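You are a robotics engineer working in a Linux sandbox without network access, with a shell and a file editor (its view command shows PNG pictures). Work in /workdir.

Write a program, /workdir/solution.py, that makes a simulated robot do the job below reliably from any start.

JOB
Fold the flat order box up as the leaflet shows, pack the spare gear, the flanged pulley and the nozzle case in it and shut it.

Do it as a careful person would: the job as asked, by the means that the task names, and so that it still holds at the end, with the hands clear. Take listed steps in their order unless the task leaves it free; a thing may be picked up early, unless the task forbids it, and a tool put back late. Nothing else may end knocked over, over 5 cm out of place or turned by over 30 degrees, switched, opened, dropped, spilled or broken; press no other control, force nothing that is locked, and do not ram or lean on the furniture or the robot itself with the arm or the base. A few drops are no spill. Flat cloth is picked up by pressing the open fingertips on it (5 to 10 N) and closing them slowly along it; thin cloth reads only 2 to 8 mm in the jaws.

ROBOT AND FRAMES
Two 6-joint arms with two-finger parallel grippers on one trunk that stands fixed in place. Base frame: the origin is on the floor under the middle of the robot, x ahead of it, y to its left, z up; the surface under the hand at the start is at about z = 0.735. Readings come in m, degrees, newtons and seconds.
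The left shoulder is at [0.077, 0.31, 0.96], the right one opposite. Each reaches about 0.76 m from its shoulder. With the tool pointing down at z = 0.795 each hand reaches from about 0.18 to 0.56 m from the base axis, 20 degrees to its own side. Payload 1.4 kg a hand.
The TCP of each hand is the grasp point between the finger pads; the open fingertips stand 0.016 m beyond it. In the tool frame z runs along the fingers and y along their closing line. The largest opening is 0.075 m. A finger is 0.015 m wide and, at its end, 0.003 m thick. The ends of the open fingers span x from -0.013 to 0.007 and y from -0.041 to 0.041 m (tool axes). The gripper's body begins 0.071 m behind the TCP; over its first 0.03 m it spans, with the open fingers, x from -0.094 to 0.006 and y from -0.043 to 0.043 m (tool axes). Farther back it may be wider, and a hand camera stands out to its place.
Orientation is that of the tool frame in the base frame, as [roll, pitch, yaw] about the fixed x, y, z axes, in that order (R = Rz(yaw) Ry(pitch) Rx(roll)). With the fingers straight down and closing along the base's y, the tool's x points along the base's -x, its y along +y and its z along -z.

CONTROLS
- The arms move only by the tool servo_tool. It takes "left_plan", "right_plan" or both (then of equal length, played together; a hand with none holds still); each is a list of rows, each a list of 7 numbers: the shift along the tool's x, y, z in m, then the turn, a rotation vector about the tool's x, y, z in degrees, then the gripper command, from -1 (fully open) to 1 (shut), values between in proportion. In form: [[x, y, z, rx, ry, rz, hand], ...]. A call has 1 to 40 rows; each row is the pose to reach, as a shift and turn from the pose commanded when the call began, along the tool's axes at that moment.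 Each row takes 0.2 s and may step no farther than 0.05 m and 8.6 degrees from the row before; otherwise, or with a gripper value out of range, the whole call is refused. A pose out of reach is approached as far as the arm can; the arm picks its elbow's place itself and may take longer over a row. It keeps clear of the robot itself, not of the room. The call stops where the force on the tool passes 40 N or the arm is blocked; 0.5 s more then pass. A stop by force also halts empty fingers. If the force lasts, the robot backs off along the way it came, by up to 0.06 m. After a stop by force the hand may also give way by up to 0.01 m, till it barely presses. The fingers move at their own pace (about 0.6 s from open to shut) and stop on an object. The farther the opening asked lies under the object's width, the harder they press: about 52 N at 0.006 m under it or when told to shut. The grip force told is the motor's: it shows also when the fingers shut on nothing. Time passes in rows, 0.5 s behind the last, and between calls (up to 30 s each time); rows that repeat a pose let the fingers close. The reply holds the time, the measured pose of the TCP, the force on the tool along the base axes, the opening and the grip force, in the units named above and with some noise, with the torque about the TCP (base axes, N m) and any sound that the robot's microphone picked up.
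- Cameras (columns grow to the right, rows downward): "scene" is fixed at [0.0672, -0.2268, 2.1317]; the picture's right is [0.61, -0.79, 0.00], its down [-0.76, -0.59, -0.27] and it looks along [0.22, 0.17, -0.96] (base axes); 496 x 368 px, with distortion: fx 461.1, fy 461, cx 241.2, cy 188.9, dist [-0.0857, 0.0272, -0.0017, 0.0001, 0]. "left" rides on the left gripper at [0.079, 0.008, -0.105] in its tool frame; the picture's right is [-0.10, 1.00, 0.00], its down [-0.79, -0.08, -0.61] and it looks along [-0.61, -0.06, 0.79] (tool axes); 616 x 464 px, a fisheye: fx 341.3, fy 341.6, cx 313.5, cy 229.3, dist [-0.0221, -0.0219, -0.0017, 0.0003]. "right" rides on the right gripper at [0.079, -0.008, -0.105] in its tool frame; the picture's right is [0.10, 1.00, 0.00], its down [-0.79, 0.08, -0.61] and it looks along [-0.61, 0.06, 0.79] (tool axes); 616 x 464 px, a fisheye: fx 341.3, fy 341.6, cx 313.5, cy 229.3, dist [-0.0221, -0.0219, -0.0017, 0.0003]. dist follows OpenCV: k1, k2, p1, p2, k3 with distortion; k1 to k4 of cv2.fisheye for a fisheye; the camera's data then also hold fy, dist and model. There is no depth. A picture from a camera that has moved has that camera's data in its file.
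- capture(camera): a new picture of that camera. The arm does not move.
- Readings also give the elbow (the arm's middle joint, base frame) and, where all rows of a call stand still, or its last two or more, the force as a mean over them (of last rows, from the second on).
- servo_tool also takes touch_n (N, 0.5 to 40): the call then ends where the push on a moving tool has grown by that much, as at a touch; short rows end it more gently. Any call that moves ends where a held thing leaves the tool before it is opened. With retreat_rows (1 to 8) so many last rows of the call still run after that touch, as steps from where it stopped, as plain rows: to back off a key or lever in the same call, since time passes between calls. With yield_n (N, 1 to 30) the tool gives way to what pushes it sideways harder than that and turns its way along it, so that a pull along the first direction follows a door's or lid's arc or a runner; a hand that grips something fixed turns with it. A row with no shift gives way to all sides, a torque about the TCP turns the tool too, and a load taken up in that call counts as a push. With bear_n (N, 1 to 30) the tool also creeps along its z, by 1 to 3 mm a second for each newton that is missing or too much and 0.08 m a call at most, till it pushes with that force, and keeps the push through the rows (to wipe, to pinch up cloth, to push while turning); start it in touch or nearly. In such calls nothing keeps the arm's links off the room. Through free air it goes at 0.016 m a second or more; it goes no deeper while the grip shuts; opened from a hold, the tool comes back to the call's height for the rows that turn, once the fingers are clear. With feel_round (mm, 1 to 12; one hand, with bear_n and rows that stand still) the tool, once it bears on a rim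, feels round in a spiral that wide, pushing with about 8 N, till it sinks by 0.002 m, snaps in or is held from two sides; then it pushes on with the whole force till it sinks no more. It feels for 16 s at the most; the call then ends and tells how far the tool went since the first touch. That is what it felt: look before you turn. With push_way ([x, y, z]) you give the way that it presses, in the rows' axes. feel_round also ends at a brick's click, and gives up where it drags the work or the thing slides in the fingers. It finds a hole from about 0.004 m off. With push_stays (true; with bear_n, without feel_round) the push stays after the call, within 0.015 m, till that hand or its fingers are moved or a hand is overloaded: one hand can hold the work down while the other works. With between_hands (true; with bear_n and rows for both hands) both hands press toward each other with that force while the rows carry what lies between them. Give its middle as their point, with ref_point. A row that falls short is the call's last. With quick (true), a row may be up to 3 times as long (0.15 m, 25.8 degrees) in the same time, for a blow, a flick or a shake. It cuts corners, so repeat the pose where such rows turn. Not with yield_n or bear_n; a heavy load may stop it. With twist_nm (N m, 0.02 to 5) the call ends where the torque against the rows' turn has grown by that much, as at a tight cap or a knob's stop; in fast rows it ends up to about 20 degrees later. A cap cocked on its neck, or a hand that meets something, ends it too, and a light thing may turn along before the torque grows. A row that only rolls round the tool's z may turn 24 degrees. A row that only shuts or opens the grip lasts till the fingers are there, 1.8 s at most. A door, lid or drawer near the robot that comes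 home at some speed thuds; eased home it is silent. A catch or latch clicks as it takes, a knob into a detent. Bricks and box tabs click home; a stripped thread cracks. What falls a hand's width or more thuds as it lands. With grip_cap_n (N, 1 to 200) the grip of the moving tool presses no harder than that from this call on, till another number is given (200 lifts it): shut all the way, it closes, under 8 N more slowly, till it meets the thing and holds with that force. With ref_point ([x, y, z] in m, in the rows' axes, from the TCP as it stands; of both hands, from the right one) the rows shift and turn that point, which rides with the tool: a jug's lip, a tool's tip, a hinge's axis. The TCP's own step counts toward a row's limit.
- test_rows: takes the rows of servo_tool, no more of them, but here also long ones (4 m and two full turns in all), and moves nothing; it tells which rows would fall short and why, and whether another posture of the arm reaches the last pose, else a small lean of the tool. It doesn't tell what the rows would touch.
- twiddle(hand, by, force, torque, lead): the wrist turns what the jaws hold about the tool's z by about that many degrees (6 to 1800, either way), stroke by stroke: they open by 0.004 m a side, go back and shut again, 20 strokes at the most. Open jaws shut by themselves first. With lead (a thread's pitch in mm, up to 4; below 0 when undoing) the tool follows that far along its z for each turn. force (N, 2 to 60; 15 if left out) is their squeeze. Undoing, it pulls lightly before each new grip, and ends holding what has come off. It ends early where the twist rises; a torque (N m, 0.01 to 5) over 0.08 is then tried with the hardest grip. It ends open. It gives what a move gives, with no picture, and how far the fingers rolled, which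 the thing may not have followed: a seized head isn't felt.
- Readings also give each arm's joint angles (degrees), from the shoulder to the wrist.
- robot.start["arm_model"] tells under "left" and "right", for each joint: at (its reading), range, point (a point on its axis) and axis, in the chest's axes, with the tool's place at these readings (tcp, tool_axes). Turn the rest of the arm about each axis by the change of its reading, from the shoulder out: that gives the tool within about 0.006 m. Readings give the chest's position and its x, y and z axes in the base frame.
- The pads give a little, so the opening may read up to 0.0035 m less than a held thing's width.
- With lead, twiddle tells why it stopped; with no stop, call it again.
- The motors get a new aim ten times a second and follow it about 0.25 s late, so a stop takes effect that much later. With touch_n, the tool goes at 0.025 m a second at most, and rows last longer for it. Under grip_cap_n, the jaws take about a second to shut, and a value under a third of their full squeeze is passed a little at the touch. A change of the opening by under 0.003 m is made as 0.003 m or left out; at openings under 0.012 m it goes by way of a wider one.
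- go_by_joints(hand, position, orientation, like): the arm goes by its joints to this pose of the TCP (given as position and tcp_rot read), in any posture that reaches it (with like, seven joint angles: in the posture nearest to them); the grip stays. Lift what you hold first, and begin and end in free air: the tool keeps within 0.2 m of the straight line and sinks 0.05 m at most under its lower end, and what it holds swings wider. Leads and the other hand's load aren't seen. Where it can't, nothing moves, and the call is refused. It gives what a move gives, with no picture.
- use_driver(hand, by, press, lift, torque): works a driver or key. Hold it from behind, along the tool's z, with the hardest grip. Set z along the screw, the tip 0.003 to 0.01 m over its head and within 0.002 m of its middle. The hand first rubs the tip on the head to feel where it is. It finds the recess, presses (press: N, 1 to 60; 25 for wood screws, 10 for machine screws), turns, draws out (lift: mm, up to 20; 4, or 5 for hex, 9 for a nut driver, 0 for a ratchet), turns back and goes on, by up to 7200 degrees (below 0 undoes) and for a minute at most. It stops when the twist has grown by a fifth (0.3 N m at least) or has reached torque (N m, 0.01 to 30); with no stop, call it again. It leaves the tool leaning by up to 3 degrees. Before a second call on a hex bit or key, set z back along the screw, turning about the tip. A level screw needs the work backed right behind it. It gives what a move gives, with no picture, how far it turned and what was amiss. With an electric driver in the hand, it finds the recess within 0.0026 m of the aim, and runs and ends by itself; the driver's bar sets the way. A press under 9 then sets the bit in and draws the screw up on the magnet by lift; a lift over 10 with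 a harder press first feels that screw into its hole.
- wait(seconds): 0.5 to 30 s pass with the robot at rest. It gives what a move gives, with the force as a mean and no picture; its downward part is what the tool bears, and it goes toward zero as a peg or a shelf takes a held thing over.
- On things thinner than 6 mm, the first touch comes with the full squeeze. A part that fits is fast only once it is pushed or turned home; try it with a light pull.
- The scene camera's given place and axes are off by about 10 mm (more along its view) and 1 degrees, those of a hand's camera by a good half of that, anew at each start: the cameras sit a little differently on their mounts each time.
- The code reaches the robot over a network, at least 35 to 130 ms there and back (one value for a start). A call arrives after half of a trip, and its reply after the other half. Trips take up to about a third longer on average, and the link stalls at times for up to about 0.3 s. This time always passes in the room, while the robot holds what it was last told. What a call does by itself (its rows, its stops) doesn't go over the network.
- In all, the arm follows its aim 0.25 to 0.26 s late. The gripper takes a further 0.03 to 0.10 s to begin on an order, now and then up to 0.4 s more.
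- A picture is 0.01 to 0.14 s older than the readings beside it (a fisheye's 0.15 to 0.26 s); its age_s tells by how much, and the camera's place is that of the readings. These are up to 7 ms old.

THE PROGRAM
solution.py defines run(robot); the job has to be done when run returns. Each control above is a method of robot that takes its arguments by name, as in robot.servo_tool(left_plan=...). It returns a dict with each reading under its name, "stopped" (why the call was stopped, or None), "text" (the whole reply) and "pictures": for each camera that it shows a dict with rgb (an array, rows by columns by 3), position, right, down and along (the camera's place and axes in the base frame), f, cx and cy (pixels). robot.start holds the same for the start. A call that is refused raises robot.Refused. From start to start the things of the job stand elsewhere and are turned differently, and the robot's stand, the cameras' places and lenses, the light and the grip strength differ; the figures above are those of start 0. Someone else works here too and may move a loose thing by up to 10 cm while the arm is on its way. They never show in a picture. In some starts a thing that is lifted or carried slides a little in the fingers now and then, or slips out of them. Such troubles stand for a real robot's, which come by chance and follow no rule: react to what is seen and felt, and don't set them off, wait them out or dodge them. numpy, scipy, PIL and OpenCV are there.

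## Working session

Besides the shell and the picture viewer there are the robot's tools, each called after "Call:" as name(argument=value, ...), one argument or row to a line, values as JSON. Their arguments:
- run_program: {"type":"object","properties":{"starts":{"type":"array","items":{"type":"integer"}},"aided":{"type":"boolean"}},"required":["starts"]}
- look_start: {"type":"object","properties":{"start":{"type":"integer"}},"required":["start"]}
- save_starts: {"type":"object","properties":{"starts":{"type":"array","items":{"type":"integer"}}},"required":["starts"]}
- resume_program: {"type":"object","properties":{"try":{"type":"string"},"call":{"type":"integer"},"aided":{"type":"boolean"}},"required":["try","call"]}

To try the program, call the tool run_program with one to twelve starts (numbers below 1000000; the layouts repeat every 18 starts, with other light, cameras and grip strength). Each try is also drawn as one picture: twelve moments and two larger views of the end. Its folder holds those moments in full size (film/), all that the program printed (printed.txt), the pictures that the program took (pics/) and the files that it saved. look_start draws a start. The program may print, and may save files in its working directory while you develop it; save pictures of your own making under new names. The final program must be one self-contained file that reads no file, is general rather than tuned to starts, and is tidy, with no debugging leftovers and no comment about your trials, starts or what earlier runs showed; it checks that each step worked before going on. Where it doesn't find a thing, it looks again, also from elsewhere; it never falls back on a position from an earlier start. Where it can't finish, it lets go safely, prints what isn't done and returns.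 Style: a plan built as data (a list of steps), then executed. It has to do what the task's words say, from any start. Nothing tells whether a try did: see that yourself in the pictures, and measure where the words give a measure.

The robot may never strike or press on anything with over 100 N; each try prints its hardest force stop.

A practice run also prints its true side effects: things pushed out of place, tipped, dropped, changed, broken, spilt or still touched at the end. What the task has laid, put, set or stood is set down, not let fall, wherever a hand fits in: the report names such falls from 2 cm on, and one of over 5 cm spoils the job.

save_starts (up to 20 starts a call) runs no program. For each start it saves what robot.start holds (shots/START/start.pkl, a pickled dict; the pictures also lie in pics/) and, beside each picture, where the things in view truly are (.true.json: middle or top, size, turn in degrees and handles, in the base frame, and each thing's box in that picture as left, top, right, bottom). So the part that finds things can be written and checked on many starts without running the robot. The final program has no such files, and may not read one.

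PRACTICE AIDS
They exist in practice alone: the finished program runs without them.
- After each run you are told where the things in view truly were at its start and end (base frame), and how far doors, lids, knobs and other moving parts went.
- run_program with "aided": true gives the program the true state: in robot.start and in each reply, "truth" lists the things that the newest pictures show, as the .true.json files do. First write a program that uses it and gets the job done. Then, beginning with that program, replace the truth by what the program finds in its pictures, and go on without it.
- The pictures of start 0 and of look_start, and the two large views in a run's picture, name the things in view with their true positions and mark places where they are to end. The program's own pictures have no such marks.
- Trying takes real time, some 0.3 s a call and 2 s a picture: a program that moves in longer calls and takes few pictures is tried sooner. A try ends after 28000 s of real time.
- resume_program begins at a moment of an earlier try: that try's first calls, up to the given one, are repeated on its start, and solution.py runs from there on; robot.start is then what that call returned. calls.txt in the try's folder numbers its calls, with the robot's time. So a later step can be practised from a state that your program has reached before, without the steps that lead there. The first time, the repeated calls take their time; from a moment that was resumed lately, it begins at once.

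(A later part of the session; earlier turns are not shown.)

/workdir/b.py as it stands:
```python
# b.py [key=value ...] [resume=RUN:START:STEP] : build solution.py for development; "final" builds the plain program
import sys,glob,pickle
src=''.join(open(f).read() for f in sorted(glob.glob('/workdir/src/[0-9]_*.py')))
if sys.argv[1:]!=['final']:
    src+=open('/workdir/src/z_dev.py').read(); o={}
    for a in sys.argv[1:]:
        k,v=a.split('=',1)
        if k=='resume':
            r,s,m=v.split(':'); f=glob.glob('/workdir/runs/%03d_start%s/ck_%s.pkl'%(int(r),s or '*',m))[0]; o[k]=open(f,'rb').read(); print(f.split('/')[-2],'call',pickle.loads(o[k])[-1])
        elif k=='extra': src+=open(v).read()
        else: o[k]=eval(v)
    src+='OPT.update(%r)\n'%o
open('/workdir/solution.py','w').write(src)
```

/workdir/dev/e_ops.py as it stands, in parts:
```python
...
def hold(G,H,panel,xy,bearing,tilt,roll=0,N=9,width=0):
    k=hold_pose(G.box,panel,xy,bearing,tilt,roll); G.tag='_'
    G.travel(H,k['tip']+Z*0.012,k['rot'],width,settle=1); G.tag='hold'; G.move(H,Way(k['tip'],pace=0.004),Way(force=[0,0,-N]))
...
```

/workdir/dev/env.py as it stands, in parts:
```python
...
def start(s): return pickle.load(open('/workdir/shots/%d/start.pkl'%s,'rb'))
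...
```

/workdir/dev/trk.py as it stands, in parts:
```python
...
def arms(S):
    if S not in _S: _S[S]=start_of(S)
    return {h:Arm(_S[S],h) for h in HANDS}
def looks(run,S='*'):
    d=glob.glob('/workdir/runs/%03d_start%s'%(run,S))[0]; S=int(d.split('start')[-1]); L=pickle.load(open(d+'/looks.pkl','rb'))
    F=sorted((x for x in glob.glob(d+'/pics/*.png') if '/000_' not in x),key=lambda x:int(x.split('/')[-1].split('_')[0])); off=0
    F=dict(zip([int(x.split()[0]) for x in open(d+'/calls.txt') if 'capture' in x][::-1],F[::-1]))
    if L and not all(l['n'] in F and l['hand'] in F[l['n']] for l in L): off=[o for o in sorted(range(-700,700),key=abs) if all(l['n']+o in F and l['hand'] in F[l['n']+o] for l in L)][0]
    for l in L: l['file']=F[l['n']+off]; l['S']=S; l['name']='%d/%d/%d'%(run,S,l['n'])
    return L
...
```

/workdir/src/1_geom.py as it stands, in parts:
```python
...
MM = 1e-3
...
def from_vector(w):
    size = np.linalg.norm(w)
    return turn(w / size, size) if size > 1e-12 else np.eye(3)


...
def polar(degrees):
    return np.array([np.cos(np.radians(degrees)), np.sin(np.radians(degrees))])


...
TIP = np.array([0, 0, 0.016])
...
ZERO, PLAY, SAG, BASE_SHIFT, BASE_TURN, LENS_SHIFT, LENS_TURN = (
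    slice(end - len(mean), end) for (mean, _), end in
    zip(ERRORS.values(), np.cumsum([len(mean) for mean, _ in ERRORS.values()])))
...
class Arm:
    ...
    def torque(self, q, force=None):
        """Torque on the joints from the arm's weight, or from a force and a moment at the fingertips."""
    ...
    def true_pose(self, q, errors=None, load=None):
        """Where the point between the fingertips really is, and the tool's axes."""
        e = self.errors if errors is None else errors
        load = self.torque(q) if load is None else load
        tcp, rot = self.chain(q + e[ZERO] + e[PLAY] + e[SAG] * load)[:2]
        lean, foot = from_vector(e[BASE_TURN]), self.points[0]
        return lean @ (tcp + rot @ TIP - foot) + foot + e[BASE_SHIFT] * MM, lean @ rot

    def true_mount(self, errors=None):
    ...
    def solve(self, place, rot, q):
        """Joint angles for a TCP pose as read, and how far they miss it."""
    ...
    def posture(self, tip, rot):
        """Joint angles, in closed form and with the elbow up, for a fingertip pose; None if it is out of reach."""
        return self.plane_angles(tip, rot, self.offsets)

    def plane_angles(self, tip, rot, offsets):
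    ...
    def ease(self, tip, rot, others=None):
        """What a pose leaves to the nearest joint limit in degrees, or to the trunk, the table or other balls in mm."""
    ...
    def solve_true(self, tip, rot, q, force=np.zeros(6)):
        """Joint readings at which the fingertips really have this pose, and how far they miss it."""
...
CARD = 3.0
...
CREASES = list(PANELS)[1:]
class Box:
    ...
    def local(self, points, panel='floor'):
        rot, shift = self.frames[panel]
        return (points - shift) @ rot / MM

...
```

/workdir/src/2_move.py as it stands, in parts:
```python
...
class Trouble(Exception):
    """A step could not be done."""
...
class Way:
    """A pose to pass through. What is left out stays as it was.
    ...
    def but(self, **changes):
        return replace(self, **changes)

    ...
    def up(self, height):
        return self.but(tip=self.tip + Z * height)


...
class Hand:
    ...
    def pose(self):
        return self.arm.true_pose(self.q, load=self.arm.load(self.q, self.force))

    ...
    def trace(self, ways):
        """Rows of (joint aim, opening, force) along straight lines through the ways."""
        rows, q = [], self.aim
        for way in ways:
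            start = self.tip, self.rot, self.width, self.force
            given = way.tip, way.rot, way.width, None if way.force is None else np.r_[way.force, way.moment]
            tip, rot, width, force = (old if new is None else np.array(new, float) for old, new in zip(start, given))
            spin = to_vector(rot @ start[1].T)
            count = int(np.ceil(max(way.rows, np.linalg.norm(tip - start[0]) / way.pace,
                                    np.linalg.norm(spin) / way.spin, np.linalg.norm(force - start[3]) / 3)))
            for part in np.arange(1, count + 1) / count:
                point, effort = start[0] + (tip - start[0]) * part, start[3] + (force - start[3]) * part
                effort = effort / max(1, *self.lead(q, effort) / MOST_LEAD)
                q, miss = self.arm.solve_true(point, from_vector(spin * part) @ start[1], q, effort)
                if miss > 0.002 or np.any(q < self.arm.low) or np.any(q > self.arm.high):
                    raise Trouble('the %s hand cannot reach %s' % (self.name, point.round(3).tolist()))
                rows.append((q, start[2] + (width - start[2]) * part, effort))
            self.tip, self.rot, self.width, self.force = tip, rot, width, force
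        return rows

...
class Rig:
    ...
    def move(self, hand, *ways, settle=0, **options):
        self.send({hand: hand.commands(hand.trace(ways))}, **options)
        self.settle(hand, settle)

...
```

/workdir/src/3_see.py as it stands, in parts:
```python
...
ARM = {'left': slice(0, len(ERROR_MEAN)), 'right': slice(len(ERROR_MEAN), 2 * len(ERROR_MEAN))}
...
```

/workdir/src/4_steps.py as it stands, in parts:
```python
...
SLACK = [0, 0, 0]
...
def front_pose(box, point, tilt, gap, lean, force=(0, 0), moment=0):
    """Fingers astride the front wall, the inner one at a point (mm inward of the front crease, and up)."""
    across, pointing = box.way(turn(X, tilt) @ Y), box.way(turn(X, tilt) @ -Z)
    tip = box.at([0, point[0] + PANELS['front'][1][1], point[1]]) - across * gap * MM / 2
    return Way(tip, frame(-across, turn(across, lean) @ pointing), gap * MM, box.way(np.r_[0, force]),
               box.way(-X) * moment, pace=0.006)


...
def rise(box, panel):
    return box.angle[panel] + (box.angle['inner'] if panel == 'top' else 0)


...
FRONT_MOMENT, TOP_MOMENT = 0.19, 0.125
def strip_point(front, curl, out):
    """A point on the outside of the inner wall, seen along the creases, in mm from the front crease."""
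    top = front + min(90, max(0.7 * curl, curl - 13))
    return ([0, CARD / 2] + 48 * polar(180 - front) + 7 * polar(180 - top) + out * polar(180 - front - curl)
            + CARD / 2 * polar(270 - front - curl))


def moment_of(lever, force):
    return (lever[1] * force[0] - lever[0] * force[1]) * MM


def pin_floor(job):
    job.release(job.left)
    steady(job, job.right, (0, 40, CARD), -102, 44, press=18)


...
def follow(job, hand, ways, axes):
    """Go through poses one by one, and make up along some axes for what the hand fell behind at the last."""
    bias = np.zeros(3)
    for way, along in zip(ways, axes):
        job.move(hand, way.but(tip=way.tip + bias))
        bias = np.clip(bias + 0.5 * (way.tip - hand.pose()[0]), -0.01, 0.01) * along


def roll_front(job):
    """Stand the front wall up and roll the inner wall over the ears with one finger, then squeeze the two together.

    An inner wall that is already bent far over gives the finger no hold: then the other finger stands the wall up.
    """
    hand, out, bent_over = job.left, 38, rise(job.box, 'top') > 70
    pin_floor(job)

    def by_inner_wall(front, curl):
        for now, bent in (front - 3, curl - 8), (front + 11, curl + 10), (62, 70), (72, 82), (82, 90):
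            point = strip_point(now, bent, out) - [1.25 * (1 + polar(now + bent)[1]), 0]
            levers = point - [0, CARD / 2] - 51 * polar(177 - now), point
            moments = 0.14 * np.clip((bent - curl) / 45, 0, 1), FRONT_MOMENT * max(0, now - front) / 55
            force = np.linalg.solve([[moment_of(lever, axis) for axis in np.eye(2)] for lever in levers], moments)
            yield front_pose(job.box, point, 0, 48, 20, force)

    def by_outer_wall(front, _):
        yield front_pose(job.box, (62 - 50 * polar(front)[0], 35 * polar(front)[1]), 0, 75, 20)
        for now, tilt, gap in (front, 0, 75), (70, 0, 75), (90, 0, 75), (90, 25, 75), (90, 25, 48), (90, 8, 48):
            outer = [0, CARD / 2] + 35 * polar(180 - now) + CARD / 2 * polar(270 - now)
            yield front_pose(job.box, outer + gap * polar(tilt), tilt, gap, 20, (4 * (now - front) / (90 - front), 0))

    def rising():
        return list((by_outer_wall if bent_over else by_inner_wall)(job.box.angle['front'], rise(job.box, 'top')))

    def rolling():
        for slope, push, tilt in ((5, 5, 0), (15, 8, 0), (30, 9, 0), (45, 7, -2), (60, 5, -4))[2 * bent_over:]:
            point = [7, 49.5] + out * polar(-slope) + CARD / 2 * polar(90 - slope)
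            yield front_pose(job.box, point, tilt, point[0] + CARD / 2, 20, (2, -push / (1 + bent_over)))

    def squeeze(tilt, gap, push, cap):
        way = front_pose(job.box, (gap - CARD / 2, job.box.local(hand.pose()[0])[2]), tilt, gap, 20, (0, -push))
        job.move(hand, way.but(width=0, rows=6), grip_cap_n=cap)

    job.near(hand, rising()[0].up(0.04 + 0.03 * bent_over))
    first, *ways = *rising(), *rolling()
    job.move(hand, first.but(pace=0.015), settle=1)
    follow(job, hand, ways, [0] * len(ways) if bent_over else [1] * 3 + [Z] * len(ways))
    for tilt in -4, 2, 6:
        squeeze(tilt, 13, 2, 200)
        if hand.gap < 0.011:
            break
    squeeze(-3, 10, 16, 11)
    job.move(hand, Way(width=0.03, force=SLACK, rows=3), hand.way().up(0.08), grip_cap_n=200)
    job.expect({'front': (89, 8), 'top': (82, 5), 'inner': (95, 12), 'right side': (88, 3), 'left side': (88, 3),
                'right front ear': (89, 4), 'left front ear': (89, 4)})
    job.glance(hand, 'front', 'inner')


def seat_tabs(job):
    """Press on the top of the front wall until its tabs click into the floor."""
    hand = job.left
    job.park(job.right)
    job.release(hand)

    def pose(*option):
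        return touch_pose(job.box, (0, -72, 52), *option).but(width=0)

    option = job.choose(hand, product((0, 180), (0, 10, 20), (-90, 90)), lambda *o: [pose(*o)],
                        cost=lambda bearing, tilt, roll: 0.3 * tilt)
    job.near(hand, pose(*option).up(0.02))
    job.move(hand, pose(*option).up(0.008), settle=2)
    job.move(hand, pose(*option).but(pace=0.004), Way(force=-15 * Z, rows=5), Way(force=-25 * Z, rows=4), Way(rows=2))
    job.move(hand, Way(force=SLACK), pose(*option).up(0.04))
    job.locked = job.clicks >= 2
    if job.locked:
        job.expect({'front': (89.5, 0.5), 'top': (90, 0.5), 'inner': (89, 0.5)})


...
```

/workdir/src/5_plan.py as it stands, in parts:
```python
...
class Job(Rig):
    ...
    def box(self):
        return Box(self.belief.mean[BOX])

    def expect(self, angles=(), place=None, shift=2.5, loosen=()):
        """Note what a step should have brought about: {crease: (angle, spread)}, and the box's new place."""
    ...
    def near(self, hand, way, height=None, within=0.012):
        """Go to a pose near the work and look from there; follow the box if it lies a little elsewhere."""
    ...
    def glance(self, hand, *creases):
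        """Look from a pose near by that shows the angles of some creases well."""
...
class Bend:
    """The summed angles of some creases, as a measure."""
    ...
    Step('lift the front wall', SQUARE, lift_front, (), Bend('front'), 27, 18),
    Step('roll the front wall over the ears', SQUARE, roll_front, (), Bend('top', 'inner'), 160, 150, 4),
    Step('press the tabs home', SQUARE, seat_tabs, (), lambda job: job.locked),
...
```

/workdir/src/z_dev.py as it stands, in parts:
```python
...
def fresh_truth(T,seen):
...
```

Call:
resume_program(
  try="089_start22",
  call=48,
  aided=true,
)

```text
start 22: the program ran to its end; ended at 190 s after 35 calls; force stops 0; side effects: none; picture: runs/091_start22/film.png
truly, at the start (base frame, m): flat order box middle [0.455, -0.156, 0.736], turned 155.0 degrees; spare gear middle [0.437, 0.139, 0.754], turned -94.0 degrees; flat order box inside top [0.454, -0.158, 0.738], turned 155.0 degrees; flanged pulley middle [0.52, 0.133, 0.754], turned -94.0 degrees; nozzle case middle [0.602, 0.127, 0.754], turned -90.0 degrees; flat order box right side middle [0.35, -0.107, 0.736], turned to 0.0 degrees (shut 90.0, open 0.0); flat order box right back ear middle [0.308, -0.198, 0.736], turned to 0.0 degrees (shut 90.0, open 0.0); flat order box right front ear middle [0.394, -0.015, 0.736], turned to -0.0 degrees (shut 90.0, open 0.0); order board middle [0.515, 0.134, 0.74], turned -94.0 degrees; flat order box right lid wing middle [0.274, -0.292, 0.736], turned to 0.0 degrees (shut 90.0, open 0.0); flat order box back wall middle [0.412, -0.248, 0.736], turned to -0.0 degrees (shut 90.0, open 0.0); flat order box inner wall middle [0.521, -0.016, 0.736], turned to 0.0 degrees (shut 90.0, open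 0.0); flat order box front wall middle [0.498, -0.065, 0.736], turned to -0.0 degrees (shut 90.0, open 0.0); flat order box wall top middle [0.509, -0.041, 0.736], turned to -0.0 degrees (shut 90.0, open 0.0); flat order box lid middle [0.371, -0.334, 0.736], turned to 0.0 degrees (shut 90.0, open 0.0); flat order box left side middle [0.559, -0.206, 0.736], turned to 0.0 degrees (shut 90.0, open 0.0)
truly, at the end (base frame, m): flat order box middle [0.446, -0.199, 0.736], turned 139.0 degrees; spare gear middle [0.437, 0.139, 0.754], turned -94.0 degrees; flat order box inside top [0.445, -0.2, 0.738], turned 139.0 degrees; flanged pulley middle [0.52, 0.133, 0.754], turned -94.0 degrees; nozzle case middle [0.602, 0.127, 0.754], turned -90.0 degrees; flat order box left back ear middle [0.466, -0.347, 0.749], turned to 0.3 degrees (shut 90.0, open 0.0); flat order box left side middle [0.531, -0.271, 0.749], turned to 32.1 degrees (shut 90.0, open 0.0); flat order box left lid wing middle [0.396, -0.418, 0.737], turned to 0.1 degrees (shut 90.0, open 0.0); flat order box back wall middle [0.38, -0.275, 0.737], turned to 0.0 degrees (shut 90.0, open 0.0); flat order box left front ear middle [0.598, -0.193, 0.749], turned to 0.3 degrees (shut 90.0, open 0.0); flat order box lid middle [0.318, -0.348, 0.737], turned to -0.0 degrees (shut 90.0, open 0.0); flat order box front wall middle [0.512, -0.122, 0.737], turned to 0.1 degrees (shut 90.0, open 0.0); flat order box wall top middle [0.529, -0.101, 0.737], turned to 0.0 degrees (shut 90.0, open 0.0); flat order box right back ear middle [0.297, -0.202, 0.75], turned to 0.3 degrees (shut 90.0, open 0.0); flat order box right side middle [0.362, -0.126, 0.75], turned to 35.3 degrees (shut 90.0, open 0.0); flat order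 box inner wall middle [0.547, -0.081, 0.737], turned to 0.0 degrees (shut 90.0, open 0.0)
truly, parts that move: flat order box right side turns from 90 (shut) to 0 (open) degrees: 0 at the start, 0 to 75.6 on the way, 35.3 at the end; flat order box right back ear turns from 90 (shut) to 0 (open) degrees: 0 at the start, 0 to 0.3 on the way, 0.3 at the end; flat order box right front ear turns from 90 (shut) to 0 (open) degrees: -0 at the start, -0 to -0 on the way, -0 at the end; flat order box right lid wing turns from 90 (shut) to 0 (open) degrees: 0 at the start, 0 to 0 on the way, 0 at the end; flat order box back wall turns from 90 (shut) to 0 (open) degrees: -0 at the start, -0 to 0.2 on the way, 0 at the end; flat order box inner wall turns from 90 (shut) to 0 (open) degrees: 0 at the start, 0 to 0 on the way, 0 at the end; flat order box front wall turns from 90 (shut) to 0 (open) degrees: -0 at the start, -0 to 0.4 on the way, 0.1 at the end; flat order box wall top turns from 90 (shut) to 0 (open) degrees: -0 at the start, -0 to -0 on the way, 0 at the end
```

```bash
cd /workdir && python3 lg.py 91 22 2 | cut -c1-200; python3 b.py verbose=1 stop=13 resume=89:23:12
```

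```text
02 start the left side (call 51, 124s)
# right 15 46,0,0,-1
r 135,-2,53 e 0,2,-1 F 0,0,1 R 0,0,2 w30
r53 n149 .86 | E 2,9,0
r 132,-1,44 e -1,1,-1 F -2,0,-2 R -1,2,1 w30
r 131,1,43 e 0,-1,1 F -1,0,-1 R 0,1,1 w30
r 104,1,24 e 1,-1,0 F -1,1,-2 R 0,0,-1 w3 @458,-181,154 rs=54
r 114,-7,21 e 1,0,-1 F 0,0,0 R 0,-3,1 w2 @441,-195,139 rs=46
r 114,-8,21 e 1,1,-1 F 0,0,-1 R 0,1,2 w2
r 113,-7,21 e 2,0,-1 F 0,1,-1 R 1,1,0 w2
r 151,1,61 e 0,-1,2 F 1,0,1 R 1,0,-2 w36 @442,-197,139 rs=36
r61 n134 .88 rs~35 | E 2,8,1
# right 25 0,0,-1
r -110,-2,19 e 2,2,-2 F 0,0,-3 R -1,0,1 w75
r63 n113 .88 | E 3,8,1
r -109,0,7 e 1,0,-1 F 0,0,-3 R 4,0,0 w75
r -109,0,6 e 1,0,0 F 0,0,-3 R 0,0,-1 w75
r -108,0,6 e 0,0,0 F 0,0,-3 R 3,0,-1 w75
r -106,3,6 e -2,-3,-5 F 0,0,-25 R 0,1,26 w74
r -106,1,7 e 1,-1,-5 F 0,0,-25 R 3,-1,23 w71 @445,-199,139
r -99,0,25 e 2,0,-4 F 4,-1,-14 R 3,-4,16 w59 ls=17
r -101,1,71 e -1,-1,0 F 0,0,0 R -4,-1,0 w75
r -151,57,74 e 2,0,3 F 0,0,0 R 2,0,0 w75
r72 n147 .87 ls~16 | E 2,9,1
# right 25 0,0,-1
r -105,-1,28 e -1,1,1 F 0,0,2 R 6,1,0 w75
r74 n126 .90 | E 3,9,1
r -106,-1,7 e 0,1,-1 F 0,0,-1 R 3,0,0 w75
r -107,0,6 e 0,0,1 F 0,0,0 R -2,0,0 w75
r -106,1,6 e 0,-1,-5 F 0,0,-24 R -2,0,25 w75
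r -105,-1,7 e 2,1,-5 F 0,0,-26 R 1,-1,24 w68 @447,-199,139
r -97,-1,23 e 3,1,-4 F 5,-1,-13 R 2,-4,16 w56 ls=70
r -97,1,70 e -2,-1,-1 F 0,0,-1 R -5,0,0 w75 ls=32
r -146,59,78 e -2,-2,3 F 0,0,2 R 3,1,-1 w75
r82 n156 .89 ls~32 | E 3,8,1
089_start23 call 249
```

Call:
resume_program(
  try="089_start23",
  call=249,
  aided=true,
)

```text
start 23: the program ran to its end; ended at 639 s after 24 calls; force stops 0; side effects: order box is still touched; picture: runs/092_start23/film.png
truly, at the start (base frame, m): flat order box middle [0.478, -0.17, 0.736], turned -178.0 degrees; spare gear middle [0.393, 0.111, 0.754], turned -73.0 degrees; flat order box inside top [0.478, -0.172, 0.738], turned -178.0 degrees; flanged pulley middle [0.473, 0.135, 0.754], turned -73.0 degrees; nozzle case middle [0.552, 0.158, 0.754], turned -69.0 degrees; flat order box right front ear middle [0.359, -0.071, 0.736], turned to -0.0 degrees (shut 90.0, open 0.0); flat order box right side middle [0.362, -0.173, 0.736], turned to 0.0 degrees (shut 90.0, open 0.0); flat order box right back ear middle [0.365, -0.273, 0.736], turned to 0.0 degrees (shut 90.0, open 0.0); flat order box front wall middle [0.475, -0.069, 0.736], turned to -0.0 degrees (shut 90.0, open 0.0); flat order box wall top middle [0.474, -0.042, 0.736], turned to -0.0 degrees (shut 90.0, open 0.0); flat order box inner wall middle [0.473, -0.015, 0.736], turned to 0.0 degrees (shut 90.0, open 0.0); flat order box back wall middle [0.48, -0.271, 0.736], turned to -0.0 degrees (shut 90.0, open 0.0); flat order box right lid wing middle [0.378, -0.372, 0.736], turned to 0.0 degrees (shut 90.0, open 0.0); order board middle [0.468, 0.133, 0.74], turned -73.0 degrees; flat order box left front ear middle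 [0.59, -0.064, 0.736], turned to -0.0 degrees (shut 90.0, open 0.0); flat order box left side middle [0.593, -0.167, 0.736], turned to 0.0 degrees (shut 90.0, open 0.0)
truly, at the end (base frame, m): flat order box middle [0.419, -0.156, 0.736], turned -165.0 degrees; spare gear middle [0.393, 0.111, 0.754], turned -73.0 degrees; flat order box inside top [0.419, -0.158, 0.738], turned -165.0 degrees; flanged pulley middle [0.473, 0.135, 0.754], turned -73.0 degrees; nozzle case middle [0.552, 0.158, 0.754], turned -69.0 degrees; flat order box back wall middle [0.444, -0.254, 0.737], turned to 0.2 degrees (shut 90.0, open 0.0); flat order box right back ear middle [0.374, -0.248, 0.762], turned to 81.1 degrees (shut 90.0, open 0.0); flat order box left back ear middle [0.501, -0.214, 0.761], turned to 83.3 degrees (shut 90.0, open 0.0); flat order box inner wall middle [0.396, -0.07, 0.798], turned to 36.8 degrees (shut 90.0, open 0.0); flat order box wall top middle [0.392, -0.054, 0.778], turned to 46.0 degrees (shut 90.0, open 0.0); flat order box right side middle [0.329, -0.18, 0.761], turned to 87.4 degrees (shut 90.0, open 0.0); flat order box right front ear middle [0.338, -0.099, 0.762], turned to 85.3 degrees (shut 90.0, open 0.0); flat order box left side middle [0.508, -0.133, 0.761], turned to 88.1 degrees (shut 90.0, open 0.0); flat order box front wall middle [0.396, -0.068, 0.755], turned to 51.4 degrees (shut 90.0, open 0.0); flat order box left front ear middle [0.461, -0.068, 0.761], turned to 85.8 degrees (shut 90.0, open 0.0); flat order box lid middle [0.468, -0.346, 0.737], turned to -0.2 degrees (shut 90.0, open 0.0)
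truly, parts that move: flat order box right front ear turns from 90 (shut) to 0 (open) degrees: -0 at the start, -31.2 to 157.2 on the way, 85.3 at the end; flat order box right side turns from 90 (shut) to 0 (open) degrees: 0 at the start, 0 to 150 on the way, 87.4 at the end; flat order box right back ear turns from 90 (shut) to 0 (open) degrees: 0 at the start, -31.5 to 158.3 on the way, 81.1 at the end; flat order box front wall turns from 90 (shut) to 0 (open) degrees: -0 at the start, -6.6 to 91.3 on the way, 51.4 at the end; flat order box wall top turns from 90 (shut) to 0 (open) degrees: -0 at the start, -0.3 to 94.9 on the way, 46 at the end; flat order box inner wall turns from 90 (shut) to 0 (open) degrees: 0 at the start, -0.3 to 65.2 on the way, 36.8 at the end; flat order box back wall turns from 90 (shut) to 0 (open) degrees: -0 at the start, -0.4 to 1.7 on the way, 0.2 at the end; flat order box right lid wing turns from 90 (shut) to 0 (open) degrees: 0 at the start, 0 to 0 on the way, 0 at the end
```

```bash
cd /workdir && python3 lg.py 92 23 12 | cut -c1-200; cat dev/load.py; python3 - <<'E'
exec(open('/workdir/dev/trk.py').read())
np.set_printoptions(precision=1,suppress=True,linewidth=200)
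L=looks(89,22); l=L[-1]; A=arms(22); a=A['right']; a.errors=l['after'][ARM['right']]; print(a.errors); print(a.low,a.high)
q=l['q']['right']; tip,rot=a.true_pose(q); print(tip*1e3)
for z in (0.77,0.79,0.80,0.812,0.822,0.832):
    t=np.r_[0.53,-0.255,z]; print(z,a.ease(t,rot),a.posture(t,rot),a.solve_true(t,rot,q))
E
```

```text
12 roll the front wall over the ears (call 252, 606s)
l 0,-152,115 e 0,-1,0 F 0,0,-1 R 0,-1,1 w48
l254 n113 .90 | E -13,-3,-1
l -1,-152,76 e 1,0,-1 F 0,0,-2 R -3,1,1 w48
l -1,-152,75 e 1,0,1 F 0,0,-2 R 1,-1,1 w48
l 0,-122,81 e 0,3,2 F 0,1,1 R -2,4,-1 w48 f=52 t=51 lfe=80
l 0,-101,76 e -1,5,4 F 0,1,1 R -3,5,0 w48 f=60 t=69 i=4 rfe=84 lfe=82
l 1,-81,67 e -1,7,5 F 0,0,0 R -2,3,2 w48 f=71 t=80 rfe=86 lfe=89
l 1,-68,60 e -1,8,2 F 0,0,-1 R -6,8,3 w48 f=85 i=7 rfe=103 ls=84 lfe=106
l 1,-60,52 e -1,6,-2 F -1,3,-7 R -5,9,5 w48 f=91 t=82 i=9 rs=89 rfe=110 ls=89 lfe=110
l 2,-59,46 e -2,4,-5 F -1,3,-12 R -2,6,10 w44 t=88 i=12 rs=92 rfe=107 ls=92 lfe=106
l 2,-57,44 e -2,0,-15 F -2,4,-16 R 1,0,17 w41 i=14
l 2,-56,43 e -2,-4,-27 F -2,4,-15 R -6,9,15 w38 i=16
l 1,-59,43 e -1,-5,-34 F -2,4,-14 R -2,1,16 w31 t=79 i=32 rfe=104 lfe=104
l -2,-71,39 e 2,0,5 F 1,-1,1 R -5,6,-1 w14 t=95 i=63 rfe=90 lfe=90
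l -2,-71,40 e 2,0,-2 F 0,0,-2 R 3,-4,3 w13 f=89 i=65 rs=90
l -2,-72,40 e 2,0,-1 F 0,1,-4 R 2,-3,2 w12
l 2,-71,39 e -2,-2,1 F 0,-1,-14 R -1,3,16 w14
l -1,-74,116 e 1,1,5 F 1,-1,4 R -1,2,0 w30 f=51 t=46 i=37 rs=88 rfe=85 ls=88 lfe=86
l 34,-74,113 e 0,2,5 F 0,0,1 R 2,-4,1 w30
l272 n133 .91 f~50 t~63(4) i~108(3) rfe~94 lfe~91 | E -15,-4,-1 t+17 i+71 rfe+9 lfe+5
import glob,pickle,numpy as np
exec(''.join(open(f).read() for f in sorted(glob.glob('/workdir/src/[0-9]_*.py'))))
np.set_printoptions(precision=1,suppress=True,linewidth=200)
def start_of(s): return pickle.load(open('/workdir/shots/%d/start.pkl'%s,'rb'))
def box_at(place,**ang):
    st=dict(zip(CREASES,[0]*14)); st.update({k.replace('_',' '):v for k,v in ang.items()}); return Box([*place,*st.values()])
TRAY=dict(front=89.5,top=90,inner=89,right_side=89,left_side=89,right_front_ear=90,left_front_ear=90,right_back_ear=84,left_back_ear=84)
[ 0.  -0.1  0.4 -3.5 -3.  -0.1  0.1 -0.   0.   0.2  0.  -0.1  0.   0.1  0.1  0.6  0.8  0.  -6.9 -0.3  0.1 -0.2 -1.3  0.   5.  -1.2  3.1 -0.2  0.1  0.2]
[-148.  -88.    2.  -88.    2. -118.] [173. 118. 175.  88. 178. 118.]
[ 530.5 -257.   755.4]
0.77 19.534107786314877 [  8.6  66.2  46.8  68.5  88.8 -42.5] (array([  8.4,  69.9,  39.5,  74.9,  91.4, -42.4]), np.float64(2.1144315720739407e-07))
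0.79 15.988910742645459 [  8.6  65.2  44.3  72.   88.8 -42.5] (array([  8.4,  69.1,  36.4,  78.7,  91.4, -42.4]), np.float64(1.9268687147159353e-07))
0.8 14.05647641457655 [  8.6  64.8  42.7  73.9  88.8 -42.5] (array([  8.4,  69. ,  34.4,  80.9,  91.4, -42.4]), np.float64(8.14373508226884e-07))
0.812 11.5650343588688 [  8.6  64.5  40.5  76.4  88.8 -42.5] (array([  8.4,  69.2,  31.3,  83.8,  91.4, -42.4]), np.float64(4.392835220159451e-06))
0.822 9.310686587029238 [  8.6  64.5  38.3  78.7  88.8 -42.5] (array([  8.4,  69.7,  27.9,  86.6,  91.4, -42.4]), np.float64(5.739473038558241e-07))
0.832 6.8418288434014585 [  8.6  64.7  35.6  81.2  88.8 -42.5] (array([  8.4,  71. ,  23. ,  90.2,  91.4, -42.4]), np.float64(6.524654082311677e-06))
```

```bash
cd /workdir && python3 - <<'E'
exec(open('/workdir/dev/trk.py').read())
for S in (20,21,23):
    L=looks(89,S); out=''
    last={}
    for l in L:
        t,ok=fresh_truth(l['T'],l['seen']); last[l['step']]=(t[3+CREASES.index('right side')],t[3+CREASES.index('left side')],t[3+CREASES.index('right front ear')],t[3+CREASES.index('left front ear')])
    print(S,' '.join('%d:%.0f/%.0f'%(k,*v[:2]) for k,v in last.items() if 3<=k<=14),'ears',np.round(last[11][2:]))
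E
python3 lg.py 89 20 12:13;python3 lg.py 89 21 12:13
```

```text
20 3:42/87 4:89/87 5:86/87 6:88/87 7:88/85 8:88/85 9:88/85 10:87/85 11:84/81 12:92/91 13:92/91 14:89/90 ears [81. 78.]
21 3:39/88 4:89/88 5:86/87 6:88/87 7:88/86 8:88/86 9:88/87 10:88/87 11:85/82 12:92/92 13:92/91 14:89/90 ears [82. 78.]
23 3:43/88 4:87/88 5:86/88 6:86/88 7:86/86 8:86/86 9:86/86 10:86/86 11:84/82 12:88/88 13:88/88 ears [81. 78.]
12 roll the front wall over the ears (call 238, 546s)
l240 n130 .91 | E -4,5,0 lbe-3
!! heard: click, click
l256 n130 .96 f~89 t~82(5) i~95(5) rfe~89(5) ls~92 lfe~89(6) | f=90 t=83 i=96 rs=92 rfe=90 ls=91 lfe=90 | E -3,4,0 lbe-3
13 press the tabs home (call 256, 572s)
l260 n113 .96 t~86(4) i~91(4) rfe~89(5) lfe~89(6) | E -4,4,0 t+3 i-5 lbe-3
12 roll the front wall over the ears (call 232, 553s)
l234 n116 .94 | E -5,-6,0
!! stopped in row 2 (left hand): the held thing left the tool; the commanded pose is now the measured one
!! heard: click, click
l251 n112 .93 f~90 t~83(5) i~97(5) rs~92 rfe~89(6) lfe~89(6) | f=90 t=81 i=98 rs=92 rfe=90 ls=92 lfe=90 | E -5,-6,-1
13 press the tabs home (call 251, 580s)
l255 n111 .96 t~86(4) i~95(4) rfe~89(6) lfe~89(6) | E -5,-6,-1 t+5 i-3
```

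```bash
cd /workdir && python3 - <<'E'
s=open('src/1_geom.py').read()
s=s.replace('''        """Joint angles, in closed form and with the elbow up, for a fingertip pose; None if it is out of reach."""
        return self.plane_angles(tip, rot, self.offsets)
''','''        """Joint readings, in closed form and with the elbow up, for a fingertip pose; None if it is out of reach."""
        q = self.plane_angles(*self.levelled(tip, rot), self.offsets)
        return None if q is None else q - self.errors[ZERO] - self.errors[SAG] * self.torque(q)

    def levelled(self, tip, rot):
        """A true fingertip pose, as it would be if the arm's foot stood where it is read."""
        lean, foot = from_vector(self.errors[BASE_TURN]), self.points[0]
        return lean.T @ (tip - foot - self.errors[BASE_SHIFT] * MM) + foot, lean.T @ rot
''')
s=s.replace('''        e = self.errors
        lean, foot = from_vector(e[BASE_TURN]), self.points[0]
        rot = lean.T @ rot
        place = lean.T @ (tip - foot - e[BASE_SHIFT] * MM) + foot - rot @ TIP
        real, miss = self.solve(place, rot, q + e[ZERO])
''','''        e, (tip, rot) = self.errors, self.levelled(tip, rot)
        real, miss = self.solve(tip - rot @ TIP, rot, q + e[ZERO])
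''')
open('src/1_geom.py','w').write(s)
s=open('src/2_move.py').read()
s=s.replace('''                if miss > 0.002 or np.any(q < self.arm.low) or np.any(q > self.arm.high):
                    raise Trouble('the %s hand cannot reach %s' % (self.name, point.round(3).tolist()))
                rows.append((q, start[2]''','''                allowed = np.clip(q, self.arm.low, self.arm.high)
                if miss > 0.002 or np.abs(q - allowed).max() > 5:
                    raise Trouble('the %s hand cannot reach %s' % (self.name, point.round(3).tolist()))
                rows.append((allowed, start[2]''')
open('src/2_move.py','w').write(s)
s=open('src/4_steps.py').read()
a=s.index('def roll_front(job):'); b=s.index('def seat_tabs(job):')
new='''def roll_front(job):
    """Stand the front wall up, roll the inner wall over the ears with one finger, then squeeze the two together.

    The inner finger begins the lifting, unless the inner wall is already bent too far over to give it a hold.
    """
    hand, out, bent_over = job.left, 38, rise(job.box, 'top') > 70
    pin_floor(job)

    def astride(front, tilt, gap, force=(0, 0)):
        outer = [0, CARD / 2] + 39 * polar(180 - front) + CARD / 2 * polar(270 - front)
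        return front_pose(job.box, outer + gap * polar(tilt), tilt, gap, 20, force)

    def by_inner_wall(front, curl):
        for now, bent, tilt in (front - 3, curl - 8, 15), (front + 11, curl + 10, 20), (62, 70, 27), (72, 82, 35):
            point = strip_point(now, bent, out) - [1.25 * (1 + polar(now + bent)[1]), 0]
            levers = point - [0, CARD / 2] - 51 * polar(177 - now), point
            moments = 0.14 * np.clip((bent - curl) / 45, 0, 1), FRONT_MOMENT * max(0, now - front) / 55
            force = np.linalg.solve([[moment_of(lever, axis) for axis in np.eye(2)] for lever in levers], moments)
            yield front_pose(job.box, point, tilt, 60, 20, force)
        yield astride(80, 35, 54, (4, -1))

    def by_outer_wall(front, _):
        yield front_pose(job.box, (62 - 50 * polar(front)[0], 35 * polar(front)[1]), 0, 75, 20)
        yield from (astride(front, 0, 75), astride(70, 10, 75, (2, 0)), astride(90, 33, 75, (4, 0)))

    def rising():
        return list((by_outer_wall if bent_over else by_inner_wall)(job.box.angle['front'], rise(job.box, 'top')))

    def rolling():
        yield from (astride(90, 33, 49, (5, -1)), astride(90, 20, 48, (4, -2)), astride(90, 10, 47, (3, -4)))
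        for slope, push, tilt in (15, 8, 0), (30, 9, 0), (45, 7, -2), (60, 5, -4):
            point = [7, 49.5] + out * polar(-slope) + CARD / 2 * polar(90 - slope)
            yield front_pose(job.box, point, tilt, point[0] + CARD / 2, 20, (2, -push / (1 + bent_over)))

    def squeeze(tilt, gap, push, cap):
        way = front_pose(job.box, (gap - CARD / 2, job.box.local(hand.pose()[0])[2]), tilt, gap, 20, (0, -push))
        job.move(hand, way.but(width=0, rows=6), grip_cap_n=cap)

    job.near(hand, rising()[0].up(0.04 + 0.03 * bent_over))
    first, *ways = *rising(), *rolling()
    job.move(hand, first.but(pace=0.015), settle=1)
    follow(job, hand, ways, [0] * len(ways) if bent_over else [1] * 5 + [Z] * len(ways))
    for tilt in -4, 2, 6:
        squeeze(tilt, 13, 2, 200)
        if hand.gap < 0.011:
            break
    squeeze(-3, 10, 16, 11)
    job.move(hand, Way(width=0.03, force=SLACK, rows=3), hand.way().up(0.08), grip_cap_n=200)
    job.expect({'front': (89, 8), 'top': (82, 5), 'inner': (95, 12), 'right side': (88, 3), 'left side': (88, 3),
                'right front ear': (89, 4), 'left front ear': (89, 4)})
    job.glance(hand, 'front', 'inner')
    if job.box.angle['front'] < 70:
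        job.expect({'top': (47, 5), 'inner': (30, 15), 'right front ear': (84, 4), 'left front ear': (84, 4)})
        job.glance(hand, 'inner', 'front')


'''
s=s[:a]+new+s[b:]
open('src/4_steps.py','w').write(s)
s=open('src/5_plan.py').read()
s=s.replace("Bend('top', 'inner'), 160, 150, 4)","Bend('front', 'top', 'inner'), 245, 230, 4)")
open('src/5_plan.py','w').write(s)
E
cat dry.py | head -50; python3 b.py verbose=0; time python3 dry.py 23 | cut -c1-150
```

```text
import sys,pickle,json,os,numpy as np
os.makedirs('/tmp/dry',exist_ok=True); os.chdir('/tmp/dry')
N={'__name__':'__main__'}; exec(open('/workdir/solution.py').read(),N)
from scipy.spatial.transform import Rotation
S=int(sys.argv[1]) if len(sys.argv)>1 else 3
T={}; exec(open('/workdir/dev/tools.py').read(),T)
class Fake:
    class Refused(Exception): pass
    def __init__(s):
        s.start=pickle.load(open('/workdir/shots/%d/start.pkl'%S,'rb')); s.start['truth']=sum((json.load(open('/workdir/shots/%d/pics/000_%s.true.json'%(S,c)))['things'] for c in('scene','left','right')),[])
        s.r=dict(s.start); s.r['text']='time'; s.r.pop('truth'); s.arm={h:N['Arm'](s.start,h) for h in N['HANDS']}; s.n=0
    def servo_tool(s,**k):
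        s.r=dict(s.r); s.n+=1; near=99; bad=None; s.r['text']='time'
        for h in N['HANDS']:
            pl=k.get(h+'_plan')
            if not pl: continue
            p,R=N['read_pose'](s.r,h); q=np.array(s.r[h+'_joint angles'])[N['JOINTS']]
            for row in pl:
                o='left' if h=='right' else 'right'; ap=T['apart'](*sum(([q,0.04] if x==h else [np.array(s.r[o+'_joint angles'])[N['JOINTS']],s.r[o+'_gripper_width']] for x in('left','right')),[])); near=min(near,ap)
                row=np.array(row); p2=p+R@row[:3]; R2=R@N['from_vector'](row[3:6]); q,m=s.arm[h].solve(p2,R2,q)
                if m>1e-3 or (q<s.arm[h].low).any() or (q>s.arm[h].high).any(): bad=(h,(p2*1e3).round(),q.round())
            s.r[h+'_position']=p2; s.r[h+'_tcp_rot']=Rotation.from_matrix(R2).as_euler('xyz',degrees=True); s.r[h+'_joint angles']=np.insert(q,2,0); s.r[h+'_gripper_width']=max((0.043 if N['JOB'] and 20<=N['JOB'][0].index<=22 else 0.009) if h=='left' else 0.003,(1-row[6])/2*0.075)
        if near<int(os.environ.get('AP',24)): N['say']('   ** call',s.n,'apart %d'%near)
        if bad: N['say']('   ** out of reach',*bad)
        return s.r
    def capture(s,camera): return dict(s.r,pictures=s.start['pictures'])
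    def wait(s,seconds): return s.r
    def go_by_joints(s,**k): return s.r
N['OPT'].update(dry=True,resume=None,verbose=False)
exec('''
def _best(view,belief,earlier):
    b=belief.but(BOX,belief.mean[BOX],0.7); n=BOX.start; b.reset(slice(0,n),b.mean[:n],np.r_[ERROR_SPREAD,ERROR_SPREAD]*0.1); return Fit(b,50,1,100)
def search_box(view,belief,swing): return Fit(belief.but(PLACE,truth_state(JOB[0].T)[:3] if swing>90 else belief.mean[PLACE],1))
def see_fingertips(view,belief,gap): return belief
def _part(view,part):
    s=JOB[0]; name=[k for k in PARTS if PARTS[k] is part][0]; t=s.T[name]
    if s.parts.get(name) and np.linalg.norm(s.left.tip[:2]-s.box.origin[:2])<0.1: return Sighting(s.box.origin,0)
    return Sighting(np.r_[t['centre'][:2],0.746],t['yaw'])
''',N)
def watch(f):
    def g(job,hand,way,height,settle=0):
        rows=N['copy'](hand).route([way],height); worst={}; b=job.box
        for q,w,_ in rows:
            t,R=hand.arm.true_pose(q)
            for k,d in T['clear'](b,t,R,max(float(w),0.001),8).items():
                if k[1]!='table': worst[k]=min(worst.get(k,99),d)
        if worst: N['say']('   ** travel',hand.name[0],{'%s/%s'%k:round(d) for k,d in worst.items()})
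        f(job,hand,way,height,settle)
    return g
N['Rig'].travel=watch(N['Rig'].travel)
dry run: calls 283

00 find the box 
01 start the right side  # right 20 0,0,120,0 # right 12 -45,0,-1 # right 11 -45,0,-1
02 start the left side  # right 15 42,0,-15,-1 # right 25 0,0,-1 ** travel r {'f+1/right side': 5} # right 25 0,0,-1
03 fold the left side up  # right 15 80,0,0,-1 # right 20 0,0,0,1
04 fold the right side up  # right 20 0,-10,0,-1
05 fold the right front ear in
06 fold the right back ear in 
07 fold the left back ear in 
08 fold the left front ear in 
09 start the inner wall  # right 25 -18,0,1
10 curl the inner wall up 
11 lift the front wall 
12 roll the front wall over th
13 press the tabs home  # left 18 180,20,90
14 raise the back wall and the # right 17 50,-45,1 ** call 173 apart 23
15 fold the right wing in  # right 15 0,-1
16 fold the left wing in  # right 15 15,1
17 set the left wing 
18 set the right wing 
19 fold the flap  # right 15 -25,-55,1
20 pack the spare gear  # left 12 40,15,180
21 pack the flanged pulley  # left 12 48,30,180
22 pack the nozzle case  # left 12 111,15,180
23 stand the back wall up 
24 shut the lid 
25 press the lid home  LEFT []
real	0m23.672s
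user	0m30.759s
sys	0m0.332s
```

```bash
cd /workdir && sed -i 's/else \[1\] \* 5 + \[Z\]/else [1] * 3 + [Z]/' src/4_steps.py && python3 b.py verbose=1 stop=14 resume=89:23:12
```

```text
089_start23 call 249
```

Call:
resume_program(
  try="089_start23",
  call=249,
  aided=true,
)

```text
start 23: the program ran to its end; ended at 890 s after 124 calls; force stops 1, the hardest at 40 N; side effects: none; picture: runs/093_start23/film.png
truly, at the start (base frame, m): flat order box middle [0.478, -0.17, 0.736], turned -178.0 degrees; spare gear middle [0.393, 0.111, 0.754], turned -73.0 degrees; flat order box inside top [0.478, -0.172, 0.738], turned -178.0 degrees; flanged pulley middle [0.473, 0.135, 0.754], turned -73.0 degrees; nozzle case middle [0.552, 0.158, 0.754], turned -69.0 degrees; flat order box right front ear middle [0.359, -0.071, 0.736], turned to -0.0 degrees (shut 90.0, open 0.0); flat order box right side middle [0.362, -0.173, 0.736], turned to 0.0 degrees (shut 90.0, open 0.0); flat order box right back ear middle [0.365, -0.273, 0.736], turned to 0.0 degrees (shut 90.0, open 0.0); flat order box front wall middle [0.475, -0.069, 0.736], turned to -0.0 degrees (shut 90.0, open 0.0); flat order box wall top middle [0.474, -0.042, 0.736], turned to -0.0 degrees (shut 90.0, open 0.0); flat order box inner wall middle [0.473, -0.015, 0.736], turned to 0.0 degrees (shut 90.0, open 0.0); flat order box back wall middle [0.48, -0.271, 0.736], turned to -0.0 degrees (shut 90.0, open 0.0); flat order box right lid wing middle [0.378, -0.372, 0.736], turned to 0.0 degrees (shut 90.0, open 0.0); order board middle [0.468, 0.133, 0.74], turned -73.0 degrees; flat order box left front ear middle [0.59, -0.064, 0.736], turned to -0.0 degrees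 (shut 90.0, open 0.0); flat order box left side middle [0.593, -0.167, 0.736], turned to 0.0 degrees (shut 90.0, open 0.0)
truly, at the end (base frame, m): flat order box middle [0.415, -0.157, 0.736], turned -165.0 degrees; spare gear middle [0.393, 0.111, 0.754], turned -73.0 degrees; flat order box inside top [0.415, -0.159, 0.738], turned -165.0 degrees; flanged pulley middle [0.473, 0.135, 0.754], turned -73.0 degrees; nozzle case middle [0.552, 0.158, 0.754], turned -69.0 degrees; flat order box right lid wing middle [0.364, -0.376, 0.743], turned to 0.0 degrees (shut 90.0, open 0.0); order board middle [0.468, 0.133, 0.74], turned -73.0 degrees; flat order box right back ear middle [0.371, -0.249, 0.761], turned to 79.2 degrees (shut 90.0, open 0.0); flat order box lid flap middle [0.488, -0.434, 0.747], turned to 0.0 degrees (shut 90.0, open 0.0); flat order box lid middle [0.465, -0.347, 0.743], turned to -1.5 degrees (shut 90.0, open 0.0); flat order box back wall middle [0.44, -0.254, 0.738], turned to 4.0 degrees (shut 90.0, open 0.0); flat order box right side middle [0.325, -0.181, 0.761], turned to 87.8 degrees (shut 90.0, open 0.0); flat order box wall top middle [0.385, -0.043, 0.766], turned to 43.9 degrees (shut 90.0, open 0.0); flat order box left back ear middle [0.498, -0.214, 0.762], turned to 83.2 degrees (shut 90.0, open 0.0); flat order box inner wall middle [0.389, -0.059, 0.785], turned to 60.3 degrees (shut 90.0, open 0.0); flat order box left lid wing middle [0.567, -0.323, 0.743], turned to 0.1 degrees (shut 90.0, open 0.0)
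truly, parts that move: flat order box right front ear turns from 90 (shut) to 0 (open) degrees: -0 at the start, -0 to 105 on the way, 82.2 at the end; flat order box right side turns from 90 (shut) to 0 (open) degrees: 0 at the start, 0 to 91.5 on the way, 87.8 at the end; flat order box right back ear turns from 90 (shut) to 0 (open) degrees: 0 at the start, 0 to 81.1 on the way, 79.2 at the end; flat order box front wall turns from 90 (shut) to 0 (open) degrees: -0 at the start, -0 to 83.6 on the way, 33.1 at the end; flat order box wall top turns from 90 (shut) to 0 (open) degrees: -0 at the start, -0 to 89.6 on the way, 43.9 at the end; flat order box inner wall turns from 90 (shut) to 0 (open) degrees: 0 at the start, 0 to 108.1 on the way, 60.3 at the end; flat order box back wall turns from 90 (shut) to 0 (open) degrees: -0 at the start, -0 to 21.2 on the way, 4 at the end; flat order box right lid wing turns from 90 (shut) to 0 (open) degrees: 0 at the start, 0 to 0 on the way, 0 at the end
```

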